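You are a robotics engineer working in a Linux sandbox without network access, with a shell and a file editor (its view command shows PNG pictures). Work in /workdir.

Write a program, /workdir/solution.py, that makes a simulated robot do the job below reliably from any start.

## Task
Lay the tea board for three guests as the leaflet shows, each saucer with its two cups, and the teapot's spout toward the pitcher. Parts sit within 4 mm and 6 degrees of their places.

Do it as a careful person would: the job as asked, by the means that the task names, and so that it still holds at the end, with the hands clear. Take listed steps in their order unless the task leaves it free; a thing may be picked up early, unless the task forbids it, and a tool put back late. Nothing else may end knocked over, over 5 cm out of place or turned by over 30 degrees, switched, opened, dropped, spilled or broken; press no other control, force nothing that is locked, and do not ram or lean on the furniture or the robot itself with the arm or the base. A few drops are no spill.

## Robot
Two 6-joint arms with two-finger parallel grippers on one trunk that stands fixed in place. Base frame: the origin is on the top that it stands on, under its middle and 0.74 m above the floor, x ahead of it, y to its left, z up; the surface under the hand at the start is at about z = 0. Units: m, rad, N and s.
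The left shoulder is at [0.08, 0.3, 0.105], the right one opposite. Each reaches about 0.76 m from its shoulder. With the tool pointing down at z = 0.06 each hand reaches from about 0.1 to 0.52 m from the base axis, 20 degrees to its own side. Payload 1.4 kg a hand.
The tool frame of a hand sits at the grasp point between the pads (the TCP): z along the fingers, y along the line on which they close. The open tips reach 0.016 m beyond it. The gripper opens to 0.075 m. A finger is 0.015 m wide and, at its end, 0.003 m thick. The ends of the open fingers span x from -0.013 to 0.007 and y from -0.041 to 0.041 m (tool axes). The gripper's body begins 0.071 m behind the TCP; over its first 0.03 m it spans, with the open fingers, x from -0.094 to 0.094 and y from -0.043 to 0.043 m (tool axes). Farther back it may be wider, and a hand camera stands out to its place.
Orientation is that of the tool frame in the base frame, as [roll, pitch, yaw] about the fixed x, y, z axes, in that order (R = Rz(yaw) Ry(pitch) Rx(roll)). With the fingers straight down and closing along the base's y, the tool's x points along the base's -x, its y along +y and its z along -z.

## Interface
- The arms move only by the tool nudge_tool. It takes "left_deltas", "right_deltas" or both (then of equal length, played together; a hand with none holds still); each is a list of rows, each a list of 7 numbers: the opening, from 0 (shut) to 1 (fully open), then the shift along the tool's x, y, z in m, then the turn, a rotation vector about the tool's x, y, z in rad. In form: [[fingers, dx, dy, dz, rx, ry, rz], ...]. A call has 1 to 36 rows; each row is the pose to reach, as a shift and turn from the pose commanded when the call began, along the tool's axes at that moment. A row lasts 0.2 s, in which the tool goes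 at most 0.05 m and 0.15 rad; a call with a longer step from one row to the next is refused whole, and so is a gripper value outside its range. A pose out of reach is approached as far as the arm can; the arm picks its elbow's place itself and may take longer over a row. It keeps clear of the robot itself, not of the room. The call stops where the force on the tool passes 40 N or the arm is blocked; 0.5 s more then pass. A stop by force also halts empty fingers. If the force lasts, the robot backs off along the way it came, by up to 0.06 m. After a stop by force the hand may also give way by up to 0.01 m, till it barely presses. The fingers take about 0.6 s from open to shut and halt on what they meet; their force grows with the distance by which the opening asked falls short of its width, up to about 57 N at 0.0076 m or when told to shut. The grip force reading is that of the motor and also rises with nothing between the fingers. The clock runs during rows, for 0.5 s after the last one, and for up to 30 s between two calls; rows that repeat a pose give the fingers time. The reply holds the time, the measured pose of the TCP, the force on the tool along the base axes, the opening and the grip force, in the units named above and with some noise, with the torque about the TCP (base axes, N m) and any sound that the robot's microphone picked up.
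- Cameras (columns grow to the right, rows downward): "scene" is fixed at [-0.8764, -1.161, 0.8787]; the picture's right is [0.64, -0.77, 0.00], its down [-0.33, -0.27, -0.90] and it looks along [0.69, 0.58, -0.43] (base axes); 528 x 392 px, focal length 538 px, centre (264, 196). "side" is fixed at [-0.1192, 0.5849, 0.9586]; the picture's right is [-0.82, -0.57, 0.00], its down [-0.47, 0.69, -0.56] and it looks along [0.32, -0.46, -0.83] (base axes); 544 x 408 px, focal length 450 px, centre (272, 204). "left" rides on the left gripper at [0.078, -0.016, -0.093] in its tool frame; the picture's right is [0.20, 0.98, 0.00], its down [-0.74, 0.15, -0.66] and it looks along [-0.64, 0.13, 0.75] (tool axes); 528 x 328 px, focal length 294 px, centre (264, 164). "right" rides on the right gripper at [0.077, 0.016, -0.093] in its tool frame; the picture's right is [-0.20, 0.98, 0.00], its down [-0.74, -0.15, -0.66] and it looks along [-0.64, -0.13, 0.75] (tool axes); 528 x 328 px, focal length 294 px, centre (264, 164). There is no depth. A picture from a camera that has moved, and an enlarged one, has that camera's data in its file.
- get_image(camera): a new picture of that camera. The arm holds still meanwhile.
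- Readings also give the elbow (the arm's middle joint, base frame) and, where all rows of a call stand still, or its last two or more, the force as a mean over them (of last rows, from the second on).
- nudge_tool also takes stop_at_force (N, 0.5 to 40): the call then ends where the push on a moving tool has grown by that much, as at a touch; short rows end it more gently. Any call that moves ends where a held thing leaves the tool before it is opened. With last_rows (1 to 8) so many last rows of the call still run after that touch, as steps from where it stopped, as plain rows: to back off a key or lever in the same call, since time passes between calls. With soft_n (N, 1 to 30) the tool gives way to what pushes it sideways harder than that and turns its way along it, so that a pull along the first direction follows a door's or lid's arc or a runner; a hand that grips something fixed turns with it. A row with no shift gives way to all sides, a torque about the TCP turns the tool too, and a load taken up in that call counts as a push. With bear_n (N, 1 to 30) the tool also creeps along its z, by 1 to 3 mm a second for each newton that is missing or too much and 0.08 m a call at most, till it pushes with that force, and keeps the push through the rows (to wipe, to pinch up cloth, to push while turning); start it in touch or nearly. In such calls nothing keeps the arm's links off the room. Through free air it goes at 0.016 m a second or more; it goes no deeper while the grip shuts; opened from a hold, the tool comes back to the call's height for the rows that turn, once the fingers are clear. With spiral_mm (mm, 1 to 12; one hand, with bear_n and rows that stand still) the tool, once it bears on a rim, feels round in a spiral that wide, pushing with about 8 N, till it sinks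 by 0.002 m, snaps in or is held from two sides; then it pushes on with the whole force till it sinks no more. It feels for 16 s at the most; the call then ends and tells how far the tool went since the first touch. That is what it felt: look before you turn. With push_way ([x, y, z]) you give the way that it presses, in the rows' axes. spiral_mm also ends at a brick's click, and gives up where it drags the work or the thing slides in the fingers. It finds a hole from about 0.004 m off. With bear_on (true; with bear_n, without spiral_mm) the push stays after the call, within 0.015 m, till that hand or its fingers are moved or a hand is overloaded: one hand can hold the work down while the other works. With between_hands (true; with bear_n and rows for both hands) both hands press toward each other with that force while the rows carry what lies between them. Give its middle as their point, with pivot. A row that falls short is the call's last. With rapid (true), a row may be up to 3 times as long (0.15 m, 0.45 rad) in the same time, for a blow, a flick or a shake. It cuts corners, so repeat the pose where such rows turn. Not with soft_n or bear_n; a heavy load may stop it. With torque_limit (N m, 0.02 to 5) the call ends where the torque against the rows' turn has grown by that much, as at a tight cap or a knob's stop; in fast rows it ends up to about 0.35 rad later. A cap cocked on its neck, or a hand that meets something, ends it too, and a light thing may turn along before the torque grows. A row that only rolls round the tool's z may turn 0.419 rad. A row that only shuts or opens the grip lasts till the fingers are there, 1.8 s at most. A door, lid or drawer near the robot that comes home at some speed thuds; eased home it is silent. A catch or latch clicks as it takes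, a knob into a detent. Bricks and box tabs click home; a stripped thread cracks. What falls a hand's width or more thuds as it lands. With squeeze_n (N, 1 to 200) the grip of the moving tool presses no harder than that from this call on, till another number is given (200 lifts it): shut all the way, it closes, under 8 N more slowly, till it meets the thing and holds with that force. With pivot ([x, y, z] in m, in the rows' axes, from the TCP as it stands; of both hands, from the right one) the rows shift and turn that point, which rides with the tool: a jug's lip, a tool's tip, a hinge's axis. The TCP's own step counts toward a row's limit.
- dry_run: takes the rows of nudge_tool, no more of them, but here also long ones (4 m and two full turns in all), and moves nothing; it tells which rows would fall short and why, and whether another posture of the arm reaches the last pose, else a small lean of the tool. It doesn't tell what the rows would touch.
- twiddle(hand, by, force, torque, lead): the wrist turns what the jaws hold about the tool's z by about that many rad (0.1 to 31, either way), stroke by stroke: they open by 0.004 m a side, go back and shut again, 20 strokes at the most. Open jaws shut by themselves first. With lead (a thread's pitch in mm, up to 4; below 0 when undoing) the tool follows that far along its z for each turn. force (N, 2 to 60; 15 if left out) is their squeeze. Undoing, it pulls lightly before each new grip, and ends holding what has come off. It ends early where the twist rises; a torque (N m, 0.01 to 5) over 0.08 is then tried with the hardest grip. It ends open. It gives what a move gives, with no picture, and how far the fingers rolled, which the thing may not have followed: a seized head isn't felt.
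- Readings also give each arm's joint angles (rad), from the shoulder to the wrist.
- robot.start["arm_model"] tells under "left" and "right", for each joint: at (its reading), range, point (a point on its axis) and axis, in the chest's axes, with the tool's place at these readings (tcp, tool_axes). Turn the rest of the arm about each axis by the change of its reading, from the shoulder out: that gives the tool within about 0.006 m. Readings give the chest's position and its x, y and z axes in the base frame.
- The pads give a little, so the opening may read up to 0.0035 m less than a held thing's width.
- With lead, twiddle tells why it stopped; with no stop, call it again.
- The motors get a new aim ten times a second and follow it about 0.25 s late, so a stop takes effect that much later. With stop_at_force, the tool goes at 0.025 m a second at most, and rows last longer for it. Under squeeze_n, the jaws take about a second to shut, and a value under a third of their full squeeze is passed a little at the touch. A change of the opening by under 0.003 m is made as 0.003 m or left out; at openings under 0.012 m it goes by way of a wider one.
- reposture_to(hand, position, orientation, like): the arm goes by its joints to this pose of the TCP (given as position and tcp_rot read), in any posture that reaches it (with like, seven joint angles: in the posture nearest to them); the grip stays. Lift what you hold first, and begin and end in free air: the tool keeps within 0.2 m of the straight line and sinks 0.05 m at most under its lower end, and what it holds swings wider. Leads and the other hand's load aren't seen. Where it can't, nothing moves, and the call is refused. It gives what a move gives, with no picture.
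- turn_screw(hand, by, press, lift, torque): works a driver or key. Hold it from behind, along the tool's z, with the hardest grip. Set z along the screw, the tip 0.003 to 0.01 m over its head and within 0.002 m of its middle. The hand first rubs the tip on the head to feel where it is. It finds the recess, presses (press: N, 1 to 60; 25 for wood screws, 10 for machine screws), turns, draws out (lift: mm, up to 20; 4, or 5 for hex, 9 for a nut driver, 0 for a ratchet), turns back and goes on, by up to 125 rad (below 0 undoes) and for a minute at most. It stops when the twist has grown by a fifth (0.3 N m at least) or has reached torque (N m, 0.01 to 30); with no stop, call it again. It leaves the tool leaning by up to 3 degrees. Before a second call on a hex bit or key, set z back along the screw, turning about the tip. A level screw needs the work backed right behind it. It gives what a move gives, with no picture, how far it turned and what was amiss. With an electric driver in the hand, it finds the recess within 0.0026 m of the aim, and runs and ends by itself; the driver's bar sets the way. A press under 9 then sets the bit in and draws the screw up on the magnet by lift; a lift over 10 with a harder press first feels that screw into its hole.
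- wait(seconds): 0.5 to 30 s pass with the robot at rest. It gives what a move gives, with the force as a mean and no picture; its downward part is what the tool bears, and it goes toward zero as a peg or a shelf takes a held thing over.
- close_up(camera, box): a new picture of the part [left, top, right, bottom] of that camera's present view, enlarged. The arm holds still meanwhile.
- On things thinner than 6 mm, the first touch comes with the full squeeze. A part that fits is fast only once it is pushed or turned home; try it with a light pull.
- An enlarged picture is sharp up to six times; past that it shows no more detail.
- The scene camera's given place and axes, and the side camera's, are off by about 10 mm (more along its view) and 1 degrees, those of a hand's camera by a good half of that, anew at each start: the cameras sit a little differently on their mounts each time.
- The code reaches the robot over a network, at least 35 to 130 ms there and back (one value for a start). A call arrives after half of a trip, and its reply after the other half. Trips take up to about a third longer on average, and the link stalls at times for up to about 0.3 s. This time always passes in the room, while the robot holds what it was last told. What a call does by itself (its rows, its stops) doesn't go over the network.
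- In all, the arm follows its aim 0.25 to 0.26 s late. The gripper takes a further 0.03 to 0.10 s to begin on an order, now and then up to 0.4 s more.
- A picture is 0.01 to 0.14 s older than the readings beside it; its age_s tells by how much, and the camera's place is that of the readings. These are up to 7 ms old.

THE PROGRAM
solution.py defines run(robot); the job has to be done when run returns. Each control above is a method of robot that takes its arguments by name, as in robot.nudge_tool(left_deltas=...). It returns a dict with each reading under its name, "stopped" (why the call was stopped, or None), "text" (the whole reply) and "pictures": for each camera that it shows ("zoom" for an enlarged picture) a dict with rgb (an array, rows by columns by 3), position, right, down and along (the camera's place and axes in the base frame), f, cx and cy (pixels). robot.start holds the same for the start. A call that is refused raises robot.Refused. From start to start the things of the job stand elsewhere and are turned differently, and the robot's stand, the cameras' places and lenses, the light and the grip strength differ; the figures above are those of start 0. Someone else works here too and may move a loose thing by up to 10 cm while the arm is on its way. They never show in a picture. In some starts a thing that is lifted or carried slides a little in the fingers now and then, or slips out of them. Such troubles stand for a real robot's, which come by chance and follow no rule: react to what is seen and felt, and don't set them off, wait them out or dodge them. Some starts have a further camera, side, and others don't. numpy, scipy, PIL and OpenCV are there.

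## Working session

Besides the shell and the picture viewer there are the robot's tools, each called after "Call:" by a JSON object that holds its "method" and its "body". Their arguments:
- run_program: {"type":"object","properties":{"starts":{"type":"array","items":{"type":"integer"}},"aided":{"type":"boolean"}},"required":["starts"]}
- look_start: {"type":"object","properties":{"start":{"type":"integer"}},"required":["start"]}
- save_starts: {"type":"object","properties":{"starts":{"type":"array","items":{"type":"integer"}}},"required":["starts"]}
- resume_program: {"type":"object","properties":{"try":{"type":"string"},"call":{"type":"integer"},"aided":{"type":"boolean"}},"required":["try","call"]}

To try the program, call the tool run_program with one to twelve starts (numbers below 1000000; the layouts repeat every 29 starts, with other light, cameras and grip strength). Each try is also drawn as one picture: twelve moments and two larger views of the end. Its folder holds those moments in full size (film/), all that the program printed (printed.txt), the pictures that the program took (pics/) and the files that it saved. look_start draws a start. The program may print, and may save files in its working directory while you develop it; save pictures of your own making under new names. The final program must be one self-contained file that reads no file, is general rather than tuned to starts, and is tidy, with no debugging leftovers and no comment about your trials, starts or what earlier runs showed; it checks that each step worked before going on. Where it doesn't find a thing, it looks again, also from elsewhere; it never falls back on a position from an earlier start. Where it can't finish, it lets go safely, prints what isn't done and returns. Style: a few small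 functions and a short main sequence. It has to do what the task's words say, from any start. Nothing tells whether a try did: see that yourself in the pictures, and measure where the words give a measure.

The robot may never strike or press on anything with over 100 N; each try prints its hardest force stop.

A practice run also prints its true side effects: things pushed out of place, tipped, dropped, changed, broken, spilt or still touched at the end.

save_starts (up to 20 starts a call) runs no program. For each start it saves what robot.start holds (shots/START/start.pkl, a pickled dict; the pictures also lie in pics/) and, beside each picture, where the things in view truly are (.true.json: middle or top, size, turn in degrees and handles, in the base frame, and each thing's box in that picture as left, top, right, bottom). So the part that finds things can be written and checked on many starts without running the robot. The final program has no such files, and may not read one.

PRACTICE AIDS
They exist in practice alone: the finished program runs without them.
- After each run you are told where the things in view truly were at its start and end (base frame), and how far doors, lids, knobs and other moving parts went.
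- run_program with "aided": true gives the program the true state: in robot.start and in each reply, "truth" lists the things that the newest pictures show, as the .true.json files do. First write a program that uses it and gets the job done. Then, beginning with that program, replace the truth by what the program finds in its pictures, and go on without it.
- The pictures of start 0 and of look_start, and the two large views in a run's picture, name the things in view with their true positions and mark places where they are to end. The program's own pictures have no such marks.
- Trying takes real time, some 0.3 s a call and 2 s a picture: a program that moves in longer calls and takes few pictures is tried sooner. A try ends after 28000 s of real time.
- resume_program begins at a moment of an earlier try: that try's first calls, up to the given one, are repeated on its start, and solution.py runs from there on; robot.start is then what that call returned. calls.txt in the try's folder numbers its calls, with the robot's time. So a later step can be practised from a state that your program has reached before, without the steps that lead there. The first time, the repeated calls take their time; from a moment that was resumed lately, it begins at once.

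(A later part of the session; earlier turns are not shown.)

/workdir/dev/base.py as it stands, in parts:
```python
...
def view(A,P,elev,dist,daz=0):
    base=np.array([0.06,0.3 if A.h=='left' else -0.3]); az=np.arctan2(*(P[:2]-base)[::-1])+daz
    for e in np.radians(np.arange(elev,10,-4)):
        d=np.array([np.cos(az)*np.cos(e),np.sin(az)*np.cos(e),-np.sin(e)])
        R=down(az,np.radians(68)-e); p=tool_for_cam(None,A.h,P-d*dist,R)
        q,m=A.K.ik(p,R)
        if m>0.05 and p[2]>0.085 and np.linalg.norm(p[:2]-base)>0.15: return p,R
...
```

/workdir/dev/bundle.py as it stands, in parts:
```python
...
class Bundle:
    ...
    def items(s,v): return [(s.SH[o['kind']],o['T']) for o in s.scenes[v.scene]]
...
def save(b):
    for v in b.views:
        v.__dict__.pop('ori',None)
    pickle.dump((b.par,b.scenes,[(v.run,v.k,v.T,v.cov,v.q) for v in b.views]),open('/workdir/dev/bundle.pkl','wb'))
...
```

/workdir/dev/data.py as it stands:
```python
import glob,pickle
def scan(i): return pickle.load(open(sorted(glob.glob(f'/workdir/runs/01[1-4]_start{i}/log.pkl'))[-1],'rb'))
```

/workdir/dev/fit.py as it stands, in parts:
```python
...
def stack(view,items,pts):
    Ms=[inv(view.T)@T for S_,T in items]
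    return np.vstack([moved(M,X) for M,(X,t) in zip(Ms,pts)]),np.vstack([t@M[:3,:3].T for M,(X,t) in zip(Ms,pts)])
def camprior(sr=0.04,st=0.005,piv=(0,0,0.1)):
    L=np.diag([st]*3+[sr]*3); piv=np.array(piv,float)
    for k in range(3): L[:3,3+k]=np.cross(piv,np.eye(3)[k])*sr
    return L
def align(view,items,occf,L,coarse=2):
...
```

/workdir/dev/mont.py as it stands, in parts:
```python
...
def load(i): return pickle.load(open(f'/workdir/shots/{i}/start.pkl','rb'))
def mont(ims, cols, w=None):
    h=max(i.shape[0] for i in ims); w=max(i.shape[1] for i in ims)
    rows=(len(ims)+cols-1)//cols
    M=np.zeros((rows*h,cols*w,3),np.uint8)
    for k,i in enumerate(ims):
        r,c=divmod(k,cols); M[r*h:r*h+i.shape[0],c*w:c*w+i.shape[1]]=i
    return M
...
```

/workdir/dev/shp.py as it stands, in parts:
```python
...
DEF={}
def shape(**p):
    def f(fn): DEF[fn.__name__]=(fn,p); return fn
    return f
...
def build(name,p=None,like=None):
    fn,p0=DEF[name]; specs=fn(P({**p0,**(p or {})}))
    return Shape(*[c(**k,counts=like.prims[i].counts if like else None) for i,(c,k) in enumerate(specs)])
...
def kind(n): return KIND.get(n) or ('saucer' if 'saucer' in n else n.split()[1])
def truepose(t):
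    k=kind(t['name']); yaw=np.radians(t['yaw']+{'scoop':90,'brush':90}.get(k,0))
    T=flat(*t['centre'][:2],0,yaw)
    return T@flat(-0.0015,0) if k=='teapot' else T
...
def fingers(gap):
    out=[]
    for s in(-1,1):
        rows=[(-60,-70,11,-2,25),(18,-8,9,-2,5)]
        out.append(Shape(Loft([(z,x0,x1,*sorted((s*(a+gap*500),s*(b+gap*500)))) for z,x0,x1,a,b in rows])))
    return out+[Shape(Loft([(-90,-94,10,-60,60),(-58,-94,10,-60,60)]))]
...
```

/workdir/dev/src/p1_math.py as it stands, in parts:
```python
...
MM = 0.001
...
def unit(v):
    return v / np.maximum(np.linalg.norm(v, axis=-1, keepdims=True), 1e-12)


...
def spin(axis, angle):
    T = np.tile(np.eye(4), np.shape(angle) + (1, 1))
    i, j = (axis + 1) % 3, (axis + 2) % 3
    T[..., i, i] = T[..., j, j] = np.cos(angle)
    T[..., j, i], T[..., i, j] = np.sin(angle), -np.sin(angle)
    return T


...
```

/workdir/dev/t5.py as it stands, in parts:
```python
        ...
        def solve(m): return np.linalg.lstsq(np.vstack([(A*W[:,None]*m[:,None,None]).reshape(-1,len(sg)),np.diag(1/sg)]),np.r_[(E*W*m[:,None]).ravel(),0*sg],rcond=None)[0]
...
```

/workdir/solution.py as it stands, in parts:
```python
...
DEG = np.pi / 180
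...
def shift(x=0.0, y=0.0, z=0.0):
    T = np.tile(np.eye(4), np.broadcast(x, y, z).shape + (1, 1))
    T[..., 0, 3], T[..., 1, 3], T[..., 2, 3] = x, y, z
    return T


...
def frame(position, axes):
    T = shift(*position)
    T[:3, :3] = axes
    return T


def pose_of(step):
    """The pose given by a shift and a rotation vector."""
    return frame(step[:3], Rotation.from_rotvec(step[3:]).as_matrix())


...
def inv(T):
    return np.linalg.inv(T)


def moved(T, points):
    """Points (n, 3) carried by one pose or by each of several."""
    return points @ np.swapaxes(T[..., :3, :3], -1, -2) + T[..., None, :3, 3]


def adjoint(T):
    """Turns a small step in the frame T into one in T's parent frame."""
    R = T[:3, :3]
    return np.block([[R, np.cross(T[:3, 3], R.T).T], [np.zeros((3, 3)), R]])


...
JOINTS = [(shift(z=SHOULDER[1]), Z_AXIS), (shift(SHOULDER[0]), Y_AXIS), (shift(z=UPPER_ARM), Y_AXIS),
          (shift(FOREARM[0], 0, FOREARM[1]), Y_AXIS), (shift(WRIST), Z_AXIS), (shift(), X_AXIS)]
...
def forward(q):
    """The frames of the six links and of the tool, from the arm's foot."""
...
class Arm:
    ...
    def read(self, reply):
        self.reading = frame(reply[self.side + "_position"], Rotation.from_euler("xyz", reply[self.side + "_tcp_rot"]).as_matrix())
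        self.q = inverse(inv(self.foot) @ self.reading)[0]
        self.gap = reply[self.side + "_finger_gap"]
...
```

View /workdir/dev/a.png

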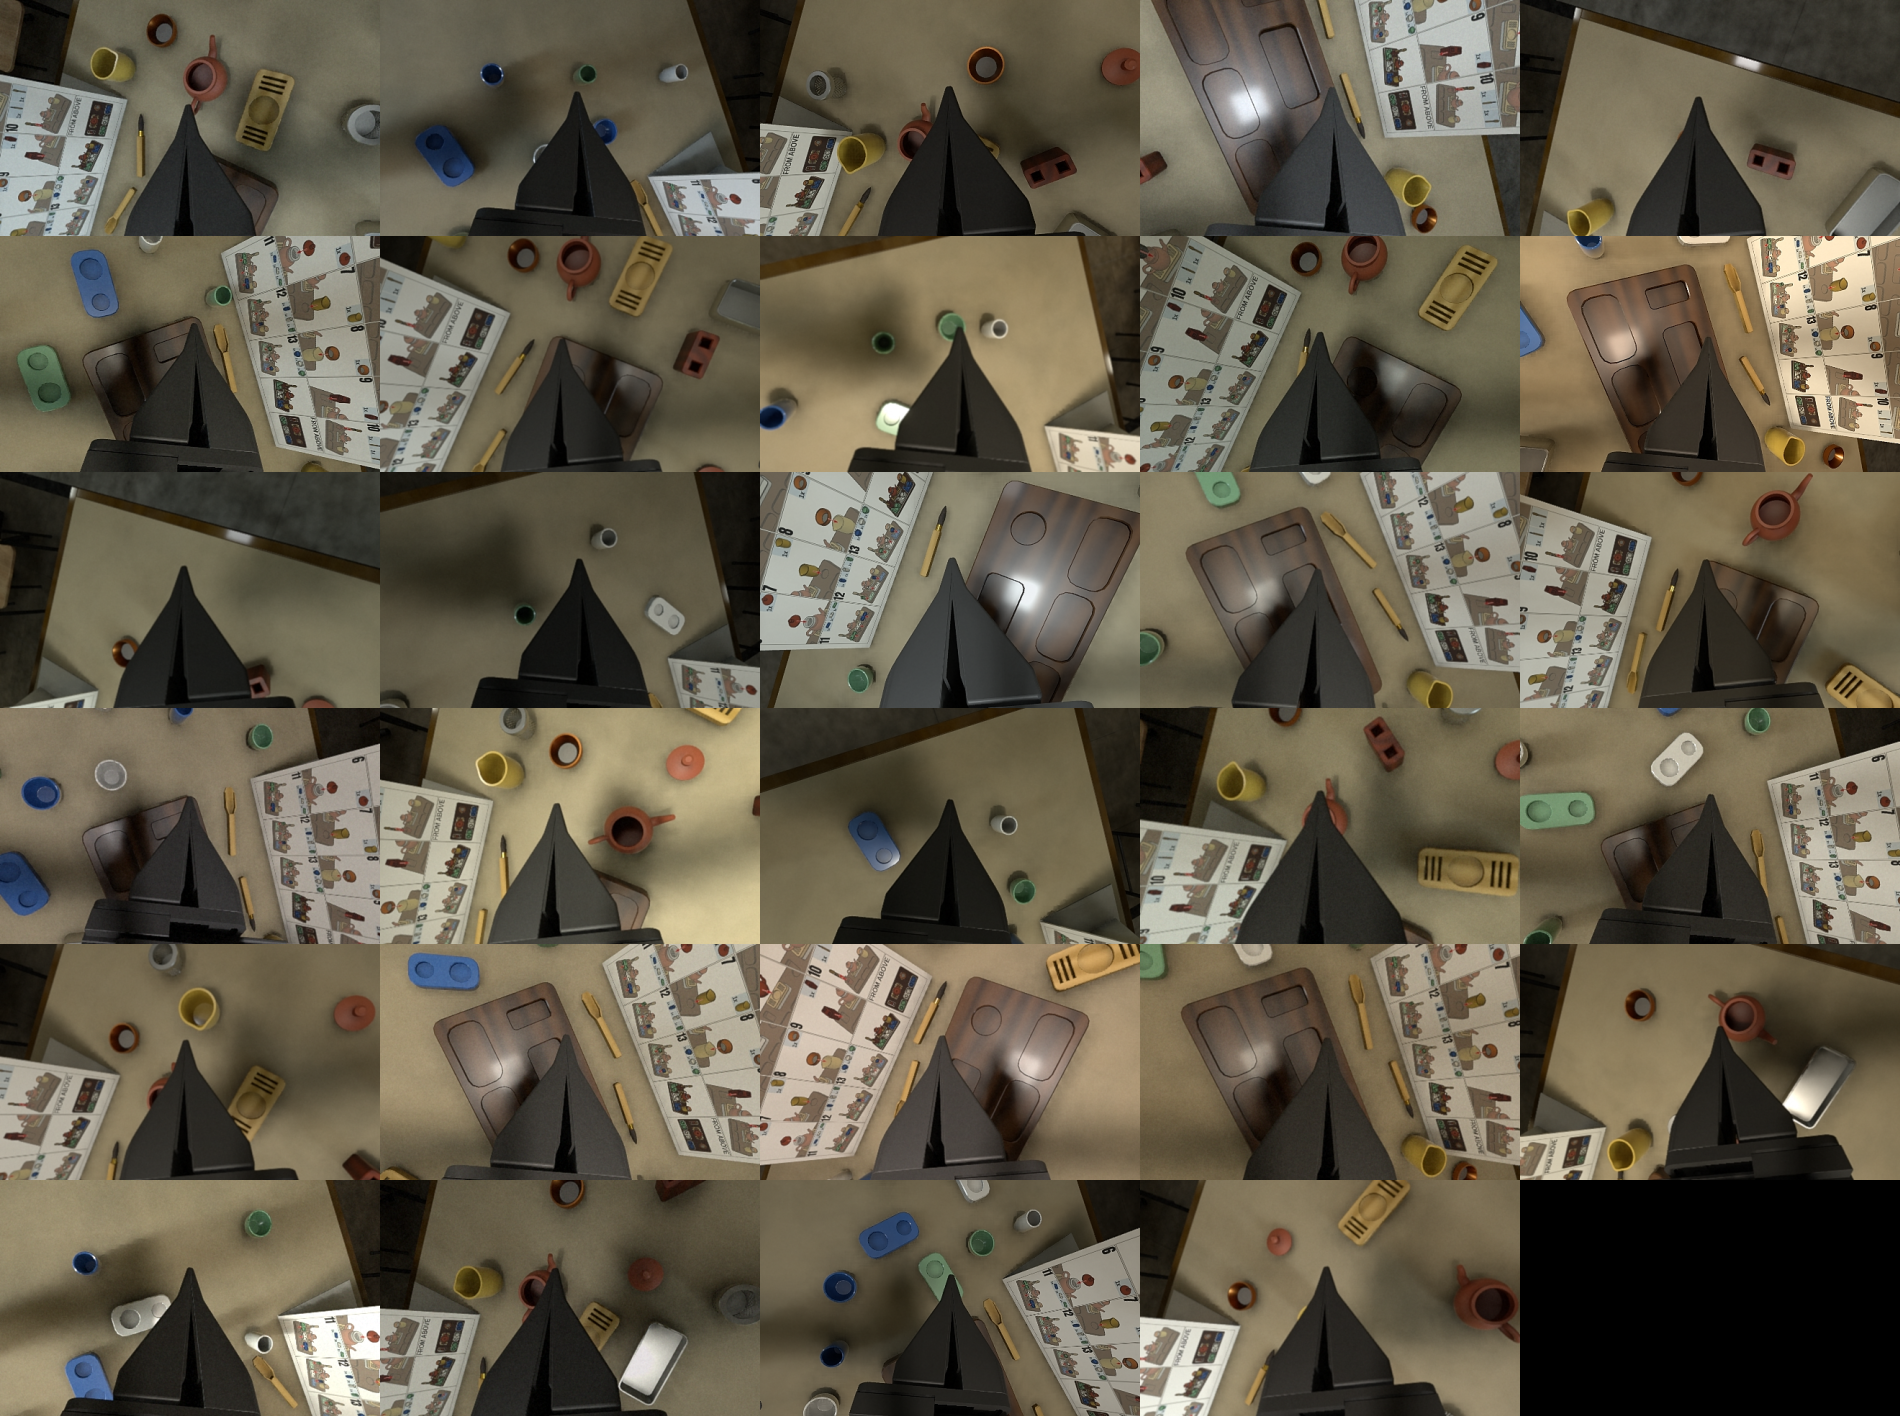

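```bash
cd /workdir/dev; cat > src/p2_shapes.py <<'E'
# ---------------------------------------------------------------- shapes (sizes given in mm)

class Sweep:
    """A profile of (offset, z) points swept round a rectangle of half sides `core`."""

    def __init__(self, profile, core=(0, 0), at=(0, 0), cut=False, lip=None):
        self.profile, self.core, self.at = (np.array(v, float) * MM for v in (profile, core, (*at, 0)))
        self.cut, self.lip = cut, lip
        sides = np.diff(self.profile, axis=0)
        normals = np.vstack([[0, -1], unit(sides[:, ::-1] * [1, -1]), [0, 1]])
        sharp = np.sum(normals[1:] * normals[:-1], 1) < 0.83
        blend = unit(normals[1:] + normals[:-1])
        section = [[*self.profile[0], 0, -1]]
        for k, side in enumerate(sides):
            ends = [[*self.profile[j], *(normals[k + 1] if sharp[j] else blend[j])] for j in (k, k + 1)]
            section += list(np.linspace(*ends, int(np.linalg.norm(side) / (2 * MM)) + 2))
        section = np.array(section + [[*self.profile[-1], 0, 1]])
        self.grid, outward = self._sweep(section[:, :2])
        self.normals = np.dstack([outward * section[:, 2:3], 0 * outward[..., :1] + section[:, 3:]])
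        rings = self._sweep(self.profile[sharp])[0]
        self.creases = rings.reshape(-1, 3), unit(np.roll(rings, 1, 0) - np.roll(rings, -1, 0)).reshape(-1, 3)
        self.lumps = [self.grid.reshape(-1, 3)]

    def _sweep(self, section):
        corners = self.core * [(1, 1), (-1, 1), (-1, -1), (1, -1), (1, 1)]
        ring = []
        for k in range(4):
            arc = np.linspace(k, k + 1, 16, endpoint=False) * np.pi / 2
            count = int(self.core[k % 2] / MM)
            ring += [(*corners[k], angle) for angle in arc]
            ring += [(*p, (k + 1) * np.pi / 2) for p in np.linspace(corners[k], corners[k + 1], count, endpoint=False)]
        ring = np.array(ring)[:, None]
        outward = np.dstack([np.cos(ring[..., 2]), np.sin(ring[..., 2])])
        points = np.dstack([ring[..., :2] + outward * section[:, :1], 0 * ring[..., :1] + section[:, 1:]])
        points[..., :2] += outward * self._bulge(points)[..., None]
        return points + self.at, outward

    def _bulge(self, X):
        """How far a pouring lip (reach, half angle, height where it begins) stands out toward +x."""
        if self.lip is None:
            return np.zeros(X.shape[:-1])
        reach, angle, foot = self.lip
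        around = np.clip(1 - np.abs(np.arctan2(X[..., 1], X[..., 0])) / angle, 0, 1)
        up = np.clip((X[..., 2] - foot * MM) / (self.profile[:, 1].max() - foot * MM), 0, 1.1)
        return reach * MM * around ** 1.5 * up ** 2

    @cached_property
    def _table(self):
        """Signed distances to the profile on a fine grid: its corner, its cell size and the values."""
        cell = 0.2 * MM
        corner = np.array([-3 * MM, self.profile[:, 1].min() - 3 * MM])
        closed = np.vstack([[-4 * MM, self.profile[0, 1]], self.profile, [-4 * MM, self.profile[-1, 1]]])
        outline = (closed - corner) / cell
        solid = np.zeros(outline.max(0).astype(int)[::-1] + 16, np.uint8)
        cv2.fillPoly(solid, [np.round(outline * 16).astype(np.int32)], 1, shift=4)
        outside, inside = (cv2.distanceTransform(m, cv2.DIST_L2, 5) for m in (1 - solid, solid))
        return corner, cell, (outside - np.maximum(inside - 1, 0)) * cell

    def distance(self, X):
        corner, cell, table = self._table
        X = X - self.at
        x, y = np.abs(X[..., 0]) - self.core[0], np.abs(X[..., 1]) - self.core[1]
        offset = np.hypot(np.maximum(x, 0), np.maximum(y, 0)) - self._bulge(X)
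        u, v = (offset - corner[0]) / cell, (X[..., 2] - corner[1]) / cell
        col, row = np.clip(u, 0, table.shape[1] - 1), np.clip(v, 0, table.shape[0] - 1)
        return table[(row + 0.5).astype(int), (col + 0.5).astype(int)] + np.hypot(u - col, v - row) * cell


class Tube:
    """A bent round bar through (x, z, radius) points."""
    cut = False
    creases = np.zeros((0, 3)), np.zeros((0, 3))

    def __init__(self, path):
        self.path = np.array(path, float) * MM
        fine = np.vstack([np.linspace(a, b, 6, endpoint=False) for a, b in zip(self.path, self.path[1:])]
                         + [self.path[-1]])
        dx, dz = unit(np.gradient(fine[:, :2], axis=0)).T
        angle = np.linspace(0, 2 * np.pi, 16, endpoint=False)[:, None]
        self.normals = np.dstack([-dz * np.cos(angle), np.sin(angle) + 0 * dx, dx * np.cos(angle)])
        self.grid = np.c_[fine[:, 0], 0 * dx, fine[:, 1]] + self.normals * fine[:, 2:]
        self.lumps = [self.grid[:, k:k + 7].reshape(-1, 3) for k in range(0, len(fine) - 1, 6)]

    def distance(self, X):
        gaps = []
        for start, step in zip(self.path, np.diff(self.path, axis=0)):
            x, z = X[..., 0] - start[0], X[..., 2] - start[1]
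            t = np.clip((x * step[0] + z * step[1]) / (step[:2] @ step[:2]), 0, 1)
            axis = np.sqrt((x - t * step[0]) ** 2 + X[..., 1] ** 2 + (z - t * step[1]) ** 2)
            gaps.append(axis - start[2] - t * step[2])
        return np.min(gaps, 0)


class Bar:
    """A solid through rectangular sections (z, x0, x1, y0, y1)."""
    grid = None

    def __init__(self, sections, cut=False):
        self.sections, self.cut = np.array(sections, float) * MM, cut
        corners = np.stack([self.sections[:, [i, j, 0]] for i, j in ((1, 3), (2, 3), (2, 4), (1, 4))])
        along = unit(np.diff(corners, axis=1))
        sharp = np.r_[True, np.sum(along[:, 1:] * along[:, :-1], -1).min(0) < 0.8, True]
        ends = [pair for line in corners for pair in zip(line, line[1:])]
        ends += [pair for k in range(4) for pair in zip(corners[k - 1, sharp], corners[k, sharp])]
        lines = [np.linspace(a, b, int(np.linalg.norm(b - a) / (1.5 * MM)) + 2) for a, b in ends]
        self.creases = np.vstack(lines), np.vstack([unit(np.gradient(line, axis=0)) for line in lines])
        self.lumps = [self.creases[0]]

    def distance(self, X):
        x, y, z = np.moveaxis(X, -1, 0)
        heights = self.sections[:, 0]
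        x0, x1, y0, y1 = (np.interp(z, heights, side) for side in self.sections.T[1:])
        beyond = np.maximum([x0 - x, y0 - y, heights[0] - z], [x - x1, y - y1, z - heights[-1]])
        return np.linalg.norm(np.maximum(beyond, 0), axis=0) + np.minimum(beyond.max(0), 0)


class Shape:
    """Solids joined, and cut out, in the order given."""

    def __init__(self, *solids):
        self.solids = solids
        self.lumps = [lump for solid in solids if not solid.cut for lump in solid.lumps]
        points = np.vstack(self.lumps)
        self.low, self.high = points.min(0), points.max(0)
        self.middle, self.radius = (self.low + self.high) / 2, np.linalg.norm(self.high - self.low) / 2
        self.skin = thinned(points, 7 * MM)
        self.creases = self._on_surface(*(np.vstack(c) for c in zip(*(solid.creases for solid in solids))))

    def distance(self, X):
        gap = np.inf
        for solid in self.solids:
            gap = np.maximum(gap, -solid.distance(X)) if solid.cut else np.minimum(gap, solid.distance(X))
        return gap

    def _on_surface(self, points, tangents):
        keep = np.abs(self.distance(points)) < 0.4 * MM
        return points[keep], tangents[keep]

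    def edges(self, eye):
        """Points and tangents of the creases and of the outline that is seen from eye."""
        found = [self.creases]
        for solid in self.solids:
            if solid.grid is None:
                continue
            both = np.dstack([solid.grid, solid.normals])
            facing = np.sum((eye - solid.grid) * solid.normals, -1)
            for a, b in ((np.s_[1:], np.s_[:-1]), (np.s_[:, 1:], np.s_[:, :-1]), (0, -1)):
                turns = facing[a] * facing[b] < 0
                share = facing[a][turns] / (facing[a] - facing[b])[turns]
                point, normal = np.hsplit(both[a][turns] + share[:, None] * (both[b] - both[a])[turns], 2)
                found.append((point, unit(np.cross(normal, eye - point))))
        outline = [np.vstack(c) for c in zip(*found[1:])]
        found = [self.creases, self._on_surface(*outline)] if outline else found
        return tuple(np.vstack(c) for c in zip(*found))

    def hides(self, points, eye):
        """Which of the points lie behind this shape as seen from eye."""
        rays = unit(eye - points) + 1e-9
        a, b = (self.low - 2 * MM - points) / rays, (self.high + 2 * MM - points) / rays
        t, end = np.maximum(np.minimum(a, b).max(1), 0), np.maximum(a, b).min(1)
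        hidden, stride = np.zeros(len(points), bool), np.arange(6) * 0.8 * MM
        k = np.flatnonzero(t < end)
        while len(k):
            gap = self.distance(points[k, None] + (t[k, None] + stride)[..., None] * rays[k, None])
            hidden[k] = gap.min(1) < -0.4 * MM
            t[k] += stride[-1] + np.maximum(gap[:, -1], stride[1])
            k = k[~hidden[k] & (t[k] < end[k])]
        return hidden


def one_per_cell(points, cell):
    keys = np.floor(points / cell).astype(np.int64) @ 4096 ** np.arange(points.shape[1])
    return np.unique(keys, return_index=True)[1]


def thinned(points, cell):
    return points[one_per_cell(points, cell)]


def slab(half_x, half_y, profile, **options):
    """A rectangle whose corners are rounded by the largest offset in its profile."""
    radius = max(offset for offset, _ in profile)
    return Sweep(profile, (half_x - radius, half_y - radius), **options)


def pocket(at, half_x, half_y, radius, floor, top, bevel=1.0):
    profile = [(radius, floor), (radius, top - bevel), (radius + bevel, top), (radius + bevel, top + 1)]
    return Sweep(profile, (half_x - radius, half_y - radius), at, cut=True)


def well(at, radius, floor, top):
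    return pocket(at, radius, radius, radius, floor, top)


def peg(sections, y=0.0, cut=False):
    """A square bar through (z, half side) sections."""
    return Bar([(z, -half, half, y - half, y + half) for z, half in sections], cut)


E
python -c "
import pickle
par=pickle.load(open('bundle.pkl','rb'))[0]
for n,p in par.items(): print(n,','.join(f'{k}={x:.1f}' for k,x in p.items()))"
```

```text
board hx=99.9,hy=180.0,r=16.3,h=24.7,ch=1.7,sx=-61.0,sy=112.9,shx=26.0,shy=49.8,sr=18.1,sd=3.2,pc=0.2,px=41.2,py=24.9,phx=29.7,phy=62.7,pr=12.0,pd=16.2,bx=41.2,by=139.9,bhx=33.4,bhy=15.5,br=6.4,bd=9.9,jx=41.0,jy=-118.1,jr=23.8,jd=4.1
pan r=10.0,w=2.7,fl=4.3,hx=62.0,hy=29.0
grate r=11.6,w=1.9,z=5.2,wr=22.7,wd=4.1,wc=0.3,s0=32.9,ds=9.0,sw=1.5,sl=17.0,hx=62.0,hy=29.0
teapot fr=20.3,fz=5.0,r1=28.3,r2=35.5,r3=37.2,r4=35.5,r5=31.2,nr=25.9,nz=51.2,ir=21.8,h=61.0,h0z=43.3,h1x=-48.2,h1z=51.6,h2x=-60.2,h2z=43.2,h3x=-60.6,h3z=33.4,h4x=-55.2,h4z=23.8,h5x=-45.9,h5z=19.5,h6z=17.0,hr=3.5,s0z=23.8,s0r=7.7,s1x=47.5,s1z=30.3,s1r=6.4,s2x=54.8,s2z=43.6,s2r=4.6,s3x=64.2,s3z=56.3,s3r=3.6
infuser r=20.2,R=25.3,z=46.3,ir=18.1
lid r=16.8,z=7.0,R=25.9,z2=9.9,kr=7.1,kz=18.2,kt=28.7,tr=4.0
pitcher fr=22.6,fz=6.3,r1=26.2,r2=28.1,R=27.4,ir=25.2,lip=8.1,lw=0.6,z0=39.9,pw=1.5
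strainer r=22.1,z=6.7,R=28.6,ir=26.0,br=17.0,bz=3.5
block r=5.4,ch=0.9,y=18.0,w=6.4,c=1.6,hx=15.0,hy=33.0
brush w=5.8,l=84.4,fr=5.1,fz=96.0,br=5.5,bz=110.0,b2=4.1,L=130.0
scoop w=5.9,l=84.4,x1=97.9,x2=124.2,hw=10.5,tw=6.5,L=138.0,t=3.6,wz=8.9,w0=6.0
saucer r=16.5,h=12.7,ch=-0.3,x1=-27.1,r1=12.0,x2=22.2,r2=15.1,d=3.3,hx=49.0,hy=25.0
tasting fr=13.5,fz=6.5,r1=20.6,r2=22.6,R=23.4,ir=20.7
aroma fr=11.2,fz=4.9,r1=15.2,r2=15.8,R=15.0,ir=13.3
```

```bash
cd /workdir/dev; cat > src/p2b_models.py <<'E'
def board_shape():
    saucers = [pocket((-61, y), 26, 49.8, 18, 21.5, 24.7, 0.3) for y in (-113, 0, 113)]
    return Shape(slab(100, 180, [(16.3, 0), (16.3, 23), (14.6, 24.7)]), *saucers,
                 pocket((41, 25), 29.7, 62.7, 12, 8.5, 24.7, 0.3), pocket((41, 140), 33.4, 15.5, 6.4, 14.8, 24.7, 0.3),
                 pocket((41, -118), 23.8, 23.8, 23.8, 20.6, 24.7, 0.3))


def grate_shape():
    slots = [Bar([(z, x - 1.5, x + 1.5, -17, 17) for z in (-1, 18.2)], cut=True) for x in (-51, -42, -33, 33, 42, 51)]
    return Shape(slab(62, 29, [(9.7, 0), (9.7, 5.2), (11.6, 5.2), (11.6, 18)]),
                 pocket((0, 0), 22.7, 22.7, 22.7, 13.9, 18, 0.3), *slots)


def teapot_shape():
    body = [(20.3, 0), (20.3, 5), (28.3, 9), (35.5, 19), (37.2, 29), (35.5, 38), (31.2, 46), (25.9, 51.2),
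            (25.9, 61), (21.8, 61), (21.8, 51.2), (30, 38), (30, 22), (18, 8)]
    handle = [(-31, 43.3), (-48.2, 51.6), (-60.2, 43.2), (-60.6, 33.4), (-55.2, 23.8), (-45.9, 19.5), (-33, 17)]
    spout = [(34, 23.8, 7.7), (47.5, 30.3, 6.4), (54.8, 43.6, 4.6), (64.2, 56.3, 3.6)]
    return Shape(Sweep(body), Tube([(x, z, 3.5) for x, z in handle]), Tube(spout))


def scoop_shape():
    outline = [(84.4, 6, 4), (98, 10.5, 4), (124, 10.5, 3), (138, 6.5, -6)]
    walls = [Bar([(z, -6, top, *sorted((side * y, side * (y - 2.5)))) for z, y, top in outline[:3]]) for side in (-1, 1)]
    return Shape(peg([(0, 4.5), (2, 6), (84.4, 6)]), Bar([(z, -6, -2.4, -y, y) for z, y, _ in outline]), *walls)


def finger_shape(side, extra=0.0):
    sections = [(-58, -72, 6.8, 2.8, 24.5), (-38, -49.3, 6.8, 1.8, 17.1), (-18, -32, 6.6, 0.7, 8.5),
                (2, -14.7, 6.3, -0.3, 4.1), (13.9 + extra, -4.7, 6, 0, 2.6)]
    return Shape(Bar([(z, x0 - extra, x1 + extra, *sorted((side * (y0 - extra), side * (y1 + extra))))
                      for z, x0, x1, y0, y1 in sections]))


SHAPES = {
    "board": board_shape(),
    "pan": Shape(slab(62, 29, [(10, 0), (10, 30), (7.3, 30), (7.3, 4.3)])),
    "grate": grate_shape(),
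    "teapot": teapot_shape(),
    "infuser": Shape(Sweep([(20.2, 0), (20.2, 44), (25.5, 44), (25.5, 48), (18.1, 48), (18.1, 2)])),
    "lid": Shape(Sweep([(16.8, 0), (16.8, 7), (25.9, 7), (25.9, 9.9), (7.1, 18.2), (7.1, 28.7), (4, 32)])),
    "pitcher": Shape(Sweep([(22.6, 0), (22.6, 6.3), (26.2, 13), (28.1, 22), (27.4, 66), (25.2, 66), (25.2, 22), (18, 8)],
                           lip=(8.1, 0.6, 40))),
    "strainer": Shape(Sweep([(22.1, 0), (22.1, 6.7), (28.6, 6.7), (28.6, 19), (26, 19), (17, 3.5)])),
    "block": Shape(slab(15, 33, [(5.4, 0), (5.4, 49.1), (4.5, 50)]),
                   *(peg([(10, 6.4), (48.4, 6.4), (50, 8), (51, 8)], y, cut=True) for y in (-18, 18))),
    "scoop": scoop_shape(),
    "brush": Shape(peg([(0, 4.5), (2, 5.9), (84.4, 5.9)]), Sweep([(5.1, 84), (5.1, 96), (5.5, 110), (4.1, 121), (0.8, 130)])),
    "saucer": Shape(slab(49, 25, [(16.5, 0), (16.5, 12.7)]), pocket((-27.1, 0), 12, 12, 12, 9.4, 12.7, 0.2),
                    pocket((22.2, 0), 15.1, 15.1, 15.1, 9.4, 12.7, 0.2)),
    "aroma cup": Shape(Sweep([(11.2, 0), (11.2, 4.9), (15.2, 12), (15.8, 18), (15, 50), (13.3, 50), (13, 18), (9, 9)])),
    "tasting cup": Shape(Sweep([(13.5, 0), (13.5, 6.5), (20.6, 12), (22.6, 20), (23.4, 30), (20.7, 30), (17, 14), (11, 8)])),
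}
FINGERS = {side: finger_shape(side) for side in (-1, 1)}
FINGER_SCREENS = {side: finger_shape(side, extra=1.5) for side in (-1, 1)}
PALM = Shape(Bar([(z, -94, 10, -62, 62) for z in (-90, -56)]))


E
cat > src/p4_vision.py <<'E'
# ---------------------------------------------------------------- pictures

def tones(rgb, blur=0.8):
    """Brightness and two hues on a log scale, which shade and colour cast only shift."""
    mix = np.array([[0.33, 0.33, 0.33], [1.2, -1.2, 0], [0.6, 0.6, -1.2]], np.float32)
    return cv2.transform(np.log(cv2.GaussianBlur(rgb.astype(np.float32), (0, 0), blur) + 12), mix)


class View:
    """A hand camera's picture and the posture it was taken in. Points are in the camera's frame."""

    def __init__(self, arm, picture):
        self.arm, self.q, self.gap = arm, arm.q, arm.gap
        self.rgb, self.focal = picture["rgb"], picture["f"]
        self.centre = np.array([picture["cx"], picture["cy"]]) - 0.5
        self.size = np.array(self.rgb.shape[1::-1])

    def pixels(self, points):
        return self.centre + self.focal * points[..., :2] / np.maximum(points[..., 2:], 0.01)

    def contains(self, points):
        pixels = self.pixels(points)
        return (points[..., 2] > 0.02) & (pixels > 3).all(-1) & (pixels < self.size - 4).all(-1)

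    def silhouette(self, shapes):
        mask = np.zeros(self.rgb.shape[:2], np.uint8)
        for shape, pose in shapes:
            for lump in shape.lumps:
                points = moved(pose, lump)
                if self.contains(points).any():
                    hull = cv2.convexHull(np.round(self.pixels(points[points[:, 2] > 0.01])).astype(np.int32))
                    cv2.fillConvexPoly(mask, hull, 1)
        return mask > 0

    def edges(self, shape, pose, screens):
        """The shape's edge points and tangents, in its own frame, that no screen (shape, pose) hides."""
        eye = inv(pose)[:3, 3]
        points, tangents = shape.edges(eye)
        seen = moved(pose, points)
        k = np.flatnonzero(self.contains(seen) & (np.abs(np.sum(tangents * unit(eye - points), 1)) < 0.97))
        k = k[one_per_cell(np.c_[self.pixels(seen[k]), seen[k, 2] * 1000], 3.0)]
        k = k[~shape.hides(points[k], eye)]
        k = k[one_per_cell(self.pixels(seen[k]), 3.0)]
        for screen, place in screens:
            back = inv(place)
            k = k[~screen.hides(moved(back, seen[k]), back[:3, 3])]
        return points[k], tangents[k]

    def linearise(self, pose, points, tangents):
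        """Pixels, normals across the edges, and how the pixels move with a step of the pose."""
        seen, along = moved(pose, points), tangents @ pose[:3, :3].T
        slope = seen[:, :2] / seen[:, 2:]
        along = along[:, :2] - slope * along[:, 2:]
        by_shift = np.dstack([np.tile(np.eye(2), (len(seen), 1, 1)), -slope]) @ pose[:3, :3]
        by_shift *= self.focal / seen[:, 2, None, None]
        return self.pixels(seen), unit(along[:, ::-1] * [-1, 1]), np.dstack([by_shift, np.cross(points[:, None], by_shift)])


class Patch:
    """The part of a view round some pixels."""

    def __init__(self, view, pixels, border):
        self.corner = np.maximum(pixels.min(0) - border, 0).astype(int)
        (left, top), (right, bottom) = self.corner, (pixels.max(0) + border).astype(int)
        self.tones = tones(view.rgb[top:bottom, left:right])

    def search(self, pixels, normals, motion, prior):
        """The step within the prior that lays the most edge points on edges, by guided sampling."""
        rng = np.random.default_rng(0)
        some = rng.permutation(len(pixels))[:250]
        root = np.linalg.cholesky(prior)
        motion = (motion[some] @ root).reshape(-1, 6).T
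        way = np.round(np.arctan2(normals[some, 1], normals[some, 0]) * 8 / np.pi).astype(int) % 8
        maps, last = self._edge_maps(), np.array(self.tones.shape[1::-1]) - 1
        mean, scatter = np.zeros(6), np.eye(6)
        for width, count in ((7, 1500), (7, 600), (3, 500), (3, 400), (3, 300), (1, 300), (1, 300)):
            tries = np.vstack([mean, mean + rng.standard_normal((count, 6)) @ np.linalg.cholesky(scatter).T])
            at = pixels[some] - self.corner + 0.5 + (tries @ motion).reshape(count + 1, -1, 2)
            at = np.clip(at, 0, last).astype(int)
            score = 0.3 * maps[width][way, at[..., 1], at[..., 0]].sum(1) - 0.5 * np.sum(tries ** 2, 1)
            best = tries[np.argsort(-score)[:24]]
            mean, scatter = best[:12].mean(0), 1.3 * np.cov(best.T) + 0.08 * scatter
        return root @ mean

    def _edge_maps(self):
        """Edge strength in eight directions, widened by each of three amounts."""
        gx, gy = (cv2.Sobel(self.tones, -1, k, 1 - k, scale=1 / 8) for k in (1, 0))
        xx, xy, yy = (cv2.GaussianBlur(np.einsum("ijk,ijk->ij", a, b), (0, 0), 0.8) for a, b in ((gx, gx), (gx, gy), (gy, gy)))
        c, s = (f(np.arange(8, dtype=np.float32) * np.pi / 8)[:, None, None] for f in (np.cos, np.sin))
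        maps = np.sqrt(np.maximum(xx * c * c + 2 * xy * c * s + yy * s * s, 0))
        maps = np.maximum(maps - 1.3 * np.roll(maps, 4, 0), 0)
        maps /= maps + 0.03
        return {w: np.array([cv2.GaussianBlur(cv2.dilate(m, np.ones((w, w))), (0, 0), w / 2) for m in maps])
                for w in (7, 3, 1)}

    def match(self, pixels, normals, width):
        """For each edge point, the offset across it to the likeliest edge, and how clear that is."""
        across = np.arange(-11, 12) / 2
        profile = 0
        for aside in (-1.3, 0, 1.3):
            at = (pixels - self.corner + aside * normals[:, ::-1] * [-1, 1])[:, None] + across[:, None] * normals[:, None]
            profile += cv2.remap(self.tones, at.astype(np.float32), None, cv2.INTER_CUBIC, borderMode=cv2.BORDER_REPLICATE)
        strength = np.linalg.norm(profile[:, 2:] - profile[:, :-2], axis=-1) / 3
        before, here, after = strength[:, :-2], strength[:, 1:-1], strength[:, 2:]
        merit = ((here >= before) & (here > after)) * (here / (here + 0.05)) ** 2 * np.exp(-(across[2:-2] / width) ** 2 / 2)
        pick = np.arange(len(pixels)), merit.argmax(1)
        before, here, after = before[pick], here[pick], after[pick]
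        fine = np.clip((before - after) / np.minimum(before - 2 * here + after, -1e-9), -1, 1) / 4
        return across[2:-2][pick[1]] + fine, (merit[pick] > 0) * np.clip((here - 0.01) / 0.04, 0, 1)


@dataclass
class Fit:
    """A shape fitted to a picture: the step from the expected pose, and what the edges say about it."""
    step: np.ndarray
    info: np.ndarray
    pull: np.ndarray
    count: int
    hits: float


def fit_edges(view, shape, pose, prior, screens):
    """Fits the shape near pose; None if too little of it is in view."""
    step = np.zeros(6)
    edges = view.edges(shape, pose, screens)
    if len(edges[0]) < 20:
        return None
    pixels, normals, motion = view.linearise(pose, *edges)
    doubt = np.sqrt(np.einsum("nij,jk,nik->n", motion, prior, motion).mean())
    patch = Patch(view, pixels, 12 + 2.5 * doubt)
    if doubt > 2:
        step = patch.search(pixels, normals, motion, prior)
        edges = view.edges(shape, pose @ pose_of(step), screens)
        if len(edges[0]) < 20:
            return None
    stiffness = np.linalg.inv(prior)
    for width in (2.5, 2, 1.5, 1.2, 1.2):
        pixels, normals, motion = view.linearise(pose @ pose_of(step), *edges)
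        rows = np.einsum("ni,nij->nj", normals, motion)
        offset, clear = patch.match(pixels, normals, width)
        weighted = rows.T * clear / (1 + (offset / (0.6 * width)) ** 2)
        info, pull = weighted @ rows, weighted @ (offset + rows @ step)
        step = np.linalg.solve(info + stiffness, pull)
    return Fit(step, info, pull, len(offset), np.mean(np.minimum(2 * clear, 1) * np.exp(-(offset / 1.2) ** 4)))


E
cat > src/p5_filter.py <<'E'
# ---------------------------------------------------------------- estimates

class Filter:
    """A Kalman filter over the small errors of its members' poses."""

    def __init__(self):
        self.members, self.cov = [], np.zeros((0, 0))

    def join(self, member, size):
        self.members.append(member)
        self.cov = np.pad(self.cov, (0, size))
        return slice(len(self.cov) - size, len(self.cov))

    def reset(self, span, cov):
        self.cov[span], self.cov[:, span] = 0, 0
        self.cov[span, span] = cov

    def replace(self, span, rows):
        """The errors in span become these combinations of all errors."""
        self.cov[span] = rows @ self.cov
        self.cov[:, span] = self.cov @ rows.T

    def update(self, rows, info, pull):
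        """Takes in a measurement of rows @ errors, given by its information matrix and vector."""
        link = self.cov @ rows.T
        gain = link @ np.linalg.inv(np.eye(len(rows)) + info @ rows @ link)
        self.cov -= gain @ info @ link.T
        self.cov = (self.cov + self.cov.T) / 2
        step = gain @ pull
        for member in self.members:
            member.correct(step[member.span])


class Frame:
    """An uncertain pose, fixed to a parent frame or to the room."""

    def __init__(self, filter, local, sigma, parent=None):
        self.filter, self.local, self.sigma, self.parent = filter, local, sigma, parent
        self.span = filter.join(self, len(sigma))
        self.doubt_anew()

    def doubt_anew(self):
        self.filter.reset(self.span, np.diag(self.sigma ** 2))

    def correct(self, step):
        self.local = self.local @ pose_of(step)

    @property
    def pose(self):
        return self.parent.pose @ self.local if self.parent else self.local

    def motion(self):
        """How the filter's errors move this frame in the room."""
        rows = self.parent.motion() if self.parent else np.zeros((6, len(self.filter.cov)))
        rows[:, self.span] = self._own_motion()
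        return rows

    def _own_motion(self):
        return adjoint(self.pose)

    def motion_from(self, other):
        """How the filter's errors move this frame against another, along its own axes."""
        return adjoint(inv(self.pose)) @ (self.motion() - (other.motion() if other else 0))


class Chain(Frame):
    """An arm's tool frame: the joints' readings plus their offsets and their sag under weight."""

    def __init__(self, filter, foot):
        self.errors, self.q = np.zeros(9), np.zeros(6)
        super().__init__(filter, None, np.r_[[2 * DEG] * 6, [0.015] * 3], foot)
        self.set(self.q)

    def set(self, q):
        self.q, self.links = q, forward(q + self.slack(q))
        self.local = self.links[6]

    def slack(self, q):
        return self._by_error(q) @ self.errors

    @staticmethod
    def _by_error(q):
        links = forward(q)
        outward = links[0, :3, 0]
        levers = (links[6, :3] @ [-0.04, 0, -0.1, 1] - links[1:4, :3, 3]) @ outward
        return np.c_[np.eye(6), np.eye(6)[:, 1:4] * levers]

    def correct(self, step):
        self.errors = self.errors + step
        self.set(self.q)

    def _own_motion(self):
        links = self.parent.pose @ self.links
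        axes = np.array([link[:3, axis] for link, (_, axis) in zip(links, JOINTS)])
        return np.c_[np.cross(links[:6, :3, 3], axes), axes].T @ self._by_error(self.q)


E
cat > mk.py <<'E'
import glob,sys
def source(*extra): return ''.join(open(f).read() for f in sorted(glob.glob('/workdir/dev/src/p*.py'))+['/workdir/dev/'+e for e in extra]).rstrip()+'\n'
if __name__=='__main__':
    open('/workdir/dev/core.py','w').write(source())
    if len(sys.argv)>1: open('/workdir/solution.py','w').write(source(*[a for a in sys.argv[1:] if a!='final']))
E
python mk.py; python -c "
import time; t=time.time()
from core import *
print(time.time()-t)
for n,s in SHAPES.items():
    t=time.time(); e=s.edges(np.array([.1,.1,.2])); t1=time.time(); h=s.hides(e[0],np.array([.1,.1,.2])); print(n,len(e[0]),len(s.skin),sum(map(len,s.lumps)),round(t1-t,3),round(time.time()-t1,3),h.mean().round(2))
"
```

```text
0.4073762893676758
board 5837 644 10008 0.003 0.018 0.21
pan 1282 400 7416 0.001 0.001 0.27
grate 2127 184 3168 0.001 0.007 0.39
teapot 923 595 6768 0.001 0.003 0.52
infuser 670 192 4096 0.0 0.001 0.46
lid 666 116 2496 0.0 0.001 0.42
pitcher 548 323 4992 0.0 0.001 0.41
strainer 566 152 2112 0.0 0.001 0.43
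block 1104 224 4080 0.0 0.002 0.3
scoop 892 86 896 0.0 0.001 0.38
brush 590 76 2324 0.0 0.001 0.25
saucer 1031 84 1440 0.001 0.001 0.17
aroma cup 512 156 3904 0.0 0.001 0.39
tasting cup 616 154 2880 0.0 0.001 0.44
```

```bash
cd /workdir/dev; cat > t10.py <<'E'
import sys,pickle,numpy as np,cv2
import fit as F, core as C
from data import scan
par=pickle.load(open('bundle.pkl','rb'))[0]
SH={n:F.build(n,{k:v for k,v in par[n].items() if k in F.DEF[n][1]}) for n in F.DEF}
NEW={'tasting':'tasting cup','aroma':'aroma cup'}
out=[]
for i in range(int(sys.argv[1]),29,2):
    L,truth=scan(i); items=[(SH[F.kind(t['name'])],F.truepose(t)) for t in truth]
    for j,(tag,h,rd,gap,pic) in enumerate(L[:20]):
        if j%10 not in(2,3,6,7): continue
        v=F.View(pic); v.mount=F.inv(v.T)@rd; v.fing=F.fingers(gap)
        a=F.align(v,items,F.occf,F.camprior(0.04,0.008,(0,0,0)))
        if a is None or a[0]<0.55 or a[1]<120: continue
        V=C.View(type('A',(),dict(q=0,gap=0)),pic); T=C.tones(pic['rgb'],1.0)
        scr=V.silhouette([(C.FINGER_SCREENS[s],v.mount) for s in(-1,1)]+[(C.PALM,v.mount)]); scr=cv2.dilate(scr.astype('u1'),np.ones((31,31)))>0
        M={}
        for t,(S,P) in zip(truth,items):
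            k=F.kind(t['name'])
            if k in('scoop','brush'): P=P@C.shift(z=.006)@C.spin(2,np.pi)@C.spin(1,-np.pi/2)@C.shift(z=-0.067)
            M[t['name']]=V.silhouette([(C.SHAPES[NEW.get(k,k)],C.inv(v.T)@P)])
        al=np.any(list(M.values()),0); ring=(cv2.dilate(al.astype('u1'),np.ones((41,41)))>0)&~(cv2.dilate(al.astype('u1'),np.ones((7,7)))>0)&~scr
        if ring.sum()<500: continue
        ref=np.median(T[ring],0); M['table']=ring
        for n,m in M.items():
            m=(cv2.erode(m.astype('u1'),np.ones((3,3)))>0)&~scr
            if m.sum()>150: x=T[m]; out.append((i,j,n,ref,(x[np.random.permutation(len(x))[:300]]-ref).astype('f2')))
pickle.dump(out,open(f'col{sys.argv[1]}.pkl','wb'))
E
export OMP_NUM_THREADS=1 OPENBLAS_NUM_THREADS=1; time (python t10.py 0 & python t10.py 1; wait)
cat > t11.py <<'E'
import pickle,numpy as np,cv2; from mont import *
D=pickle.load(open('col0.pkl','rb'))+pickle.load(open('col1.pkl','rb'))
np.set_printoptions(precision=2,suppress=True,linewidth=170)
ims=[]
for n in dict.fromkeys(d[2] for d in D):
    X=np.vstack([d[4] for d in D if d[2]==n]).astype('f4'); print(n.ljust(20),len(X)//300,*np.percentile(X,[10,50,90],axis=0).T)
    for a,b,r in((1,2,[[-.7,1.7],[-1.3,1.3]]),(0,2,[[-2,1.2],[-1.3,1.3]])):
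        H=np.histogram2d(X[:,b],X[:,a],(130,120),r[::-1])[0][::-1]; im=cv2.applyColorMap((255*np.log1p(H)/np.log1p(H.max())).astype('u1'),cv2.COLORMAP_INFERNO)[...,::-1]
        im=cv2.resize(im,None,fx=2,fy=2,interpolation=0); x0=int(-r[0][0]/(r[0][1]-r[0][0])*240); im[130]=90; im[:,x0]=90; cv2.putText(im,n,(3,14),0,.5,(255,255,255)); ims.append(im)
Image.fromarray(mont(ims,8)).save('a.png')
R={}
for d in D: R.setdefault((d[0],d[1]//10),{})[d[1]]=d[3]
print(np.percentile([np.mean(list(r.values()),0) for r in R.values()],[0,50,100],axis=0), np.max([np.ptp(list(r.values()),axis=0) for r in R.values()],0),np.median([np.ptp(list(r.values()),axis=0) for r in R.values()],0))
E
python t11.py
```

```text
green oblong saucer  55 [-0.33  0.09  0.25] [-0.42 -0.38 -0.25] [-0.2  -0.17 -0.1 ]
green tasting cup    49 [-0.64 -0.36 -0.04] [-0.52 -0.44 -0.25] [-0.2  -0.15 -0.07]
white oblong saucer  56 [-0.04  0.44  0.56] [-0.1  -0.08 -0.05] [-0.25 -0.23 -0.16]
white aroma cup      44 [-0.58 -0.06  0.35] [-0.1  -0.07 -0.02] [-0.25 -0.2  -0.06]
table                208 [-0.19  0.    0.11] [-0.01  0.    0.01] [-0.03  0.    0.03]
bamboo scoop         71 [-0.5  -0.07  0.13] [0.1  0.12 0.16] [0.29 0.37 0.51]
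pot brush            66 [-0.82 -0.08  0.12] [0.02 0.12 0.17] [-0.05  0.35  0.57]
green aroma cup      38 [-1.09 -0.4  -0.03] [-0.56 -0.39 -0.1 ] [-0.18 -0.11  0.03]
white tasting cup    40 [-0.23  0.03  0.32] [-0.09 -0.07 -0.03] [-0.24 -0.2  -0.12]
drip pan             60 [-0.43 -0.12  0.45] [-0.1  -0.08  0.01] [-0.26 -0.22  0.05]
bamboo grate         65 [-0.64 -0.01  0.19] [0.08 0.11 0.17] [0.21 0.34 0.52]
clay teapot          58 [-1.24 -0.5  -0.21] [0.28 0.47 0.62] [0.03 0.29 0.44]
teapot infuser       43 [-0.52 -0.08  0.36] [-0.1  -0.07 -0.02] [-0.27 -0.21 -0.03]
clay lid             49 [-0.5  -0.29 -0.14] [0.37 0.47 0.55] [0.13 0.26 0.4 ]
sharing pitcher      65 [-0.82 -0.34  0.03] [0.06 0.1  0.17] [0.36 0.64 1.05]
copper strainer      57 [-1.5  -0.73 -0.13] [-0.05  0.4   0.78] [-0.21  0.5   0.94]
tool block           47 [-1.35 -0.84 -0.35] [0.25 0.46 0.63] [0.07 0.27 0.45]
[[ 4.47 -0.17  0.02]
 [ 4.69  0.09  0.35]
 [ 4.91  0.2   0.48]] [0.48 0.05 0.07] [0.15 0.01 0.02]
real	0m24.568s
user	0m44.548s
sys	0m1.682s
```

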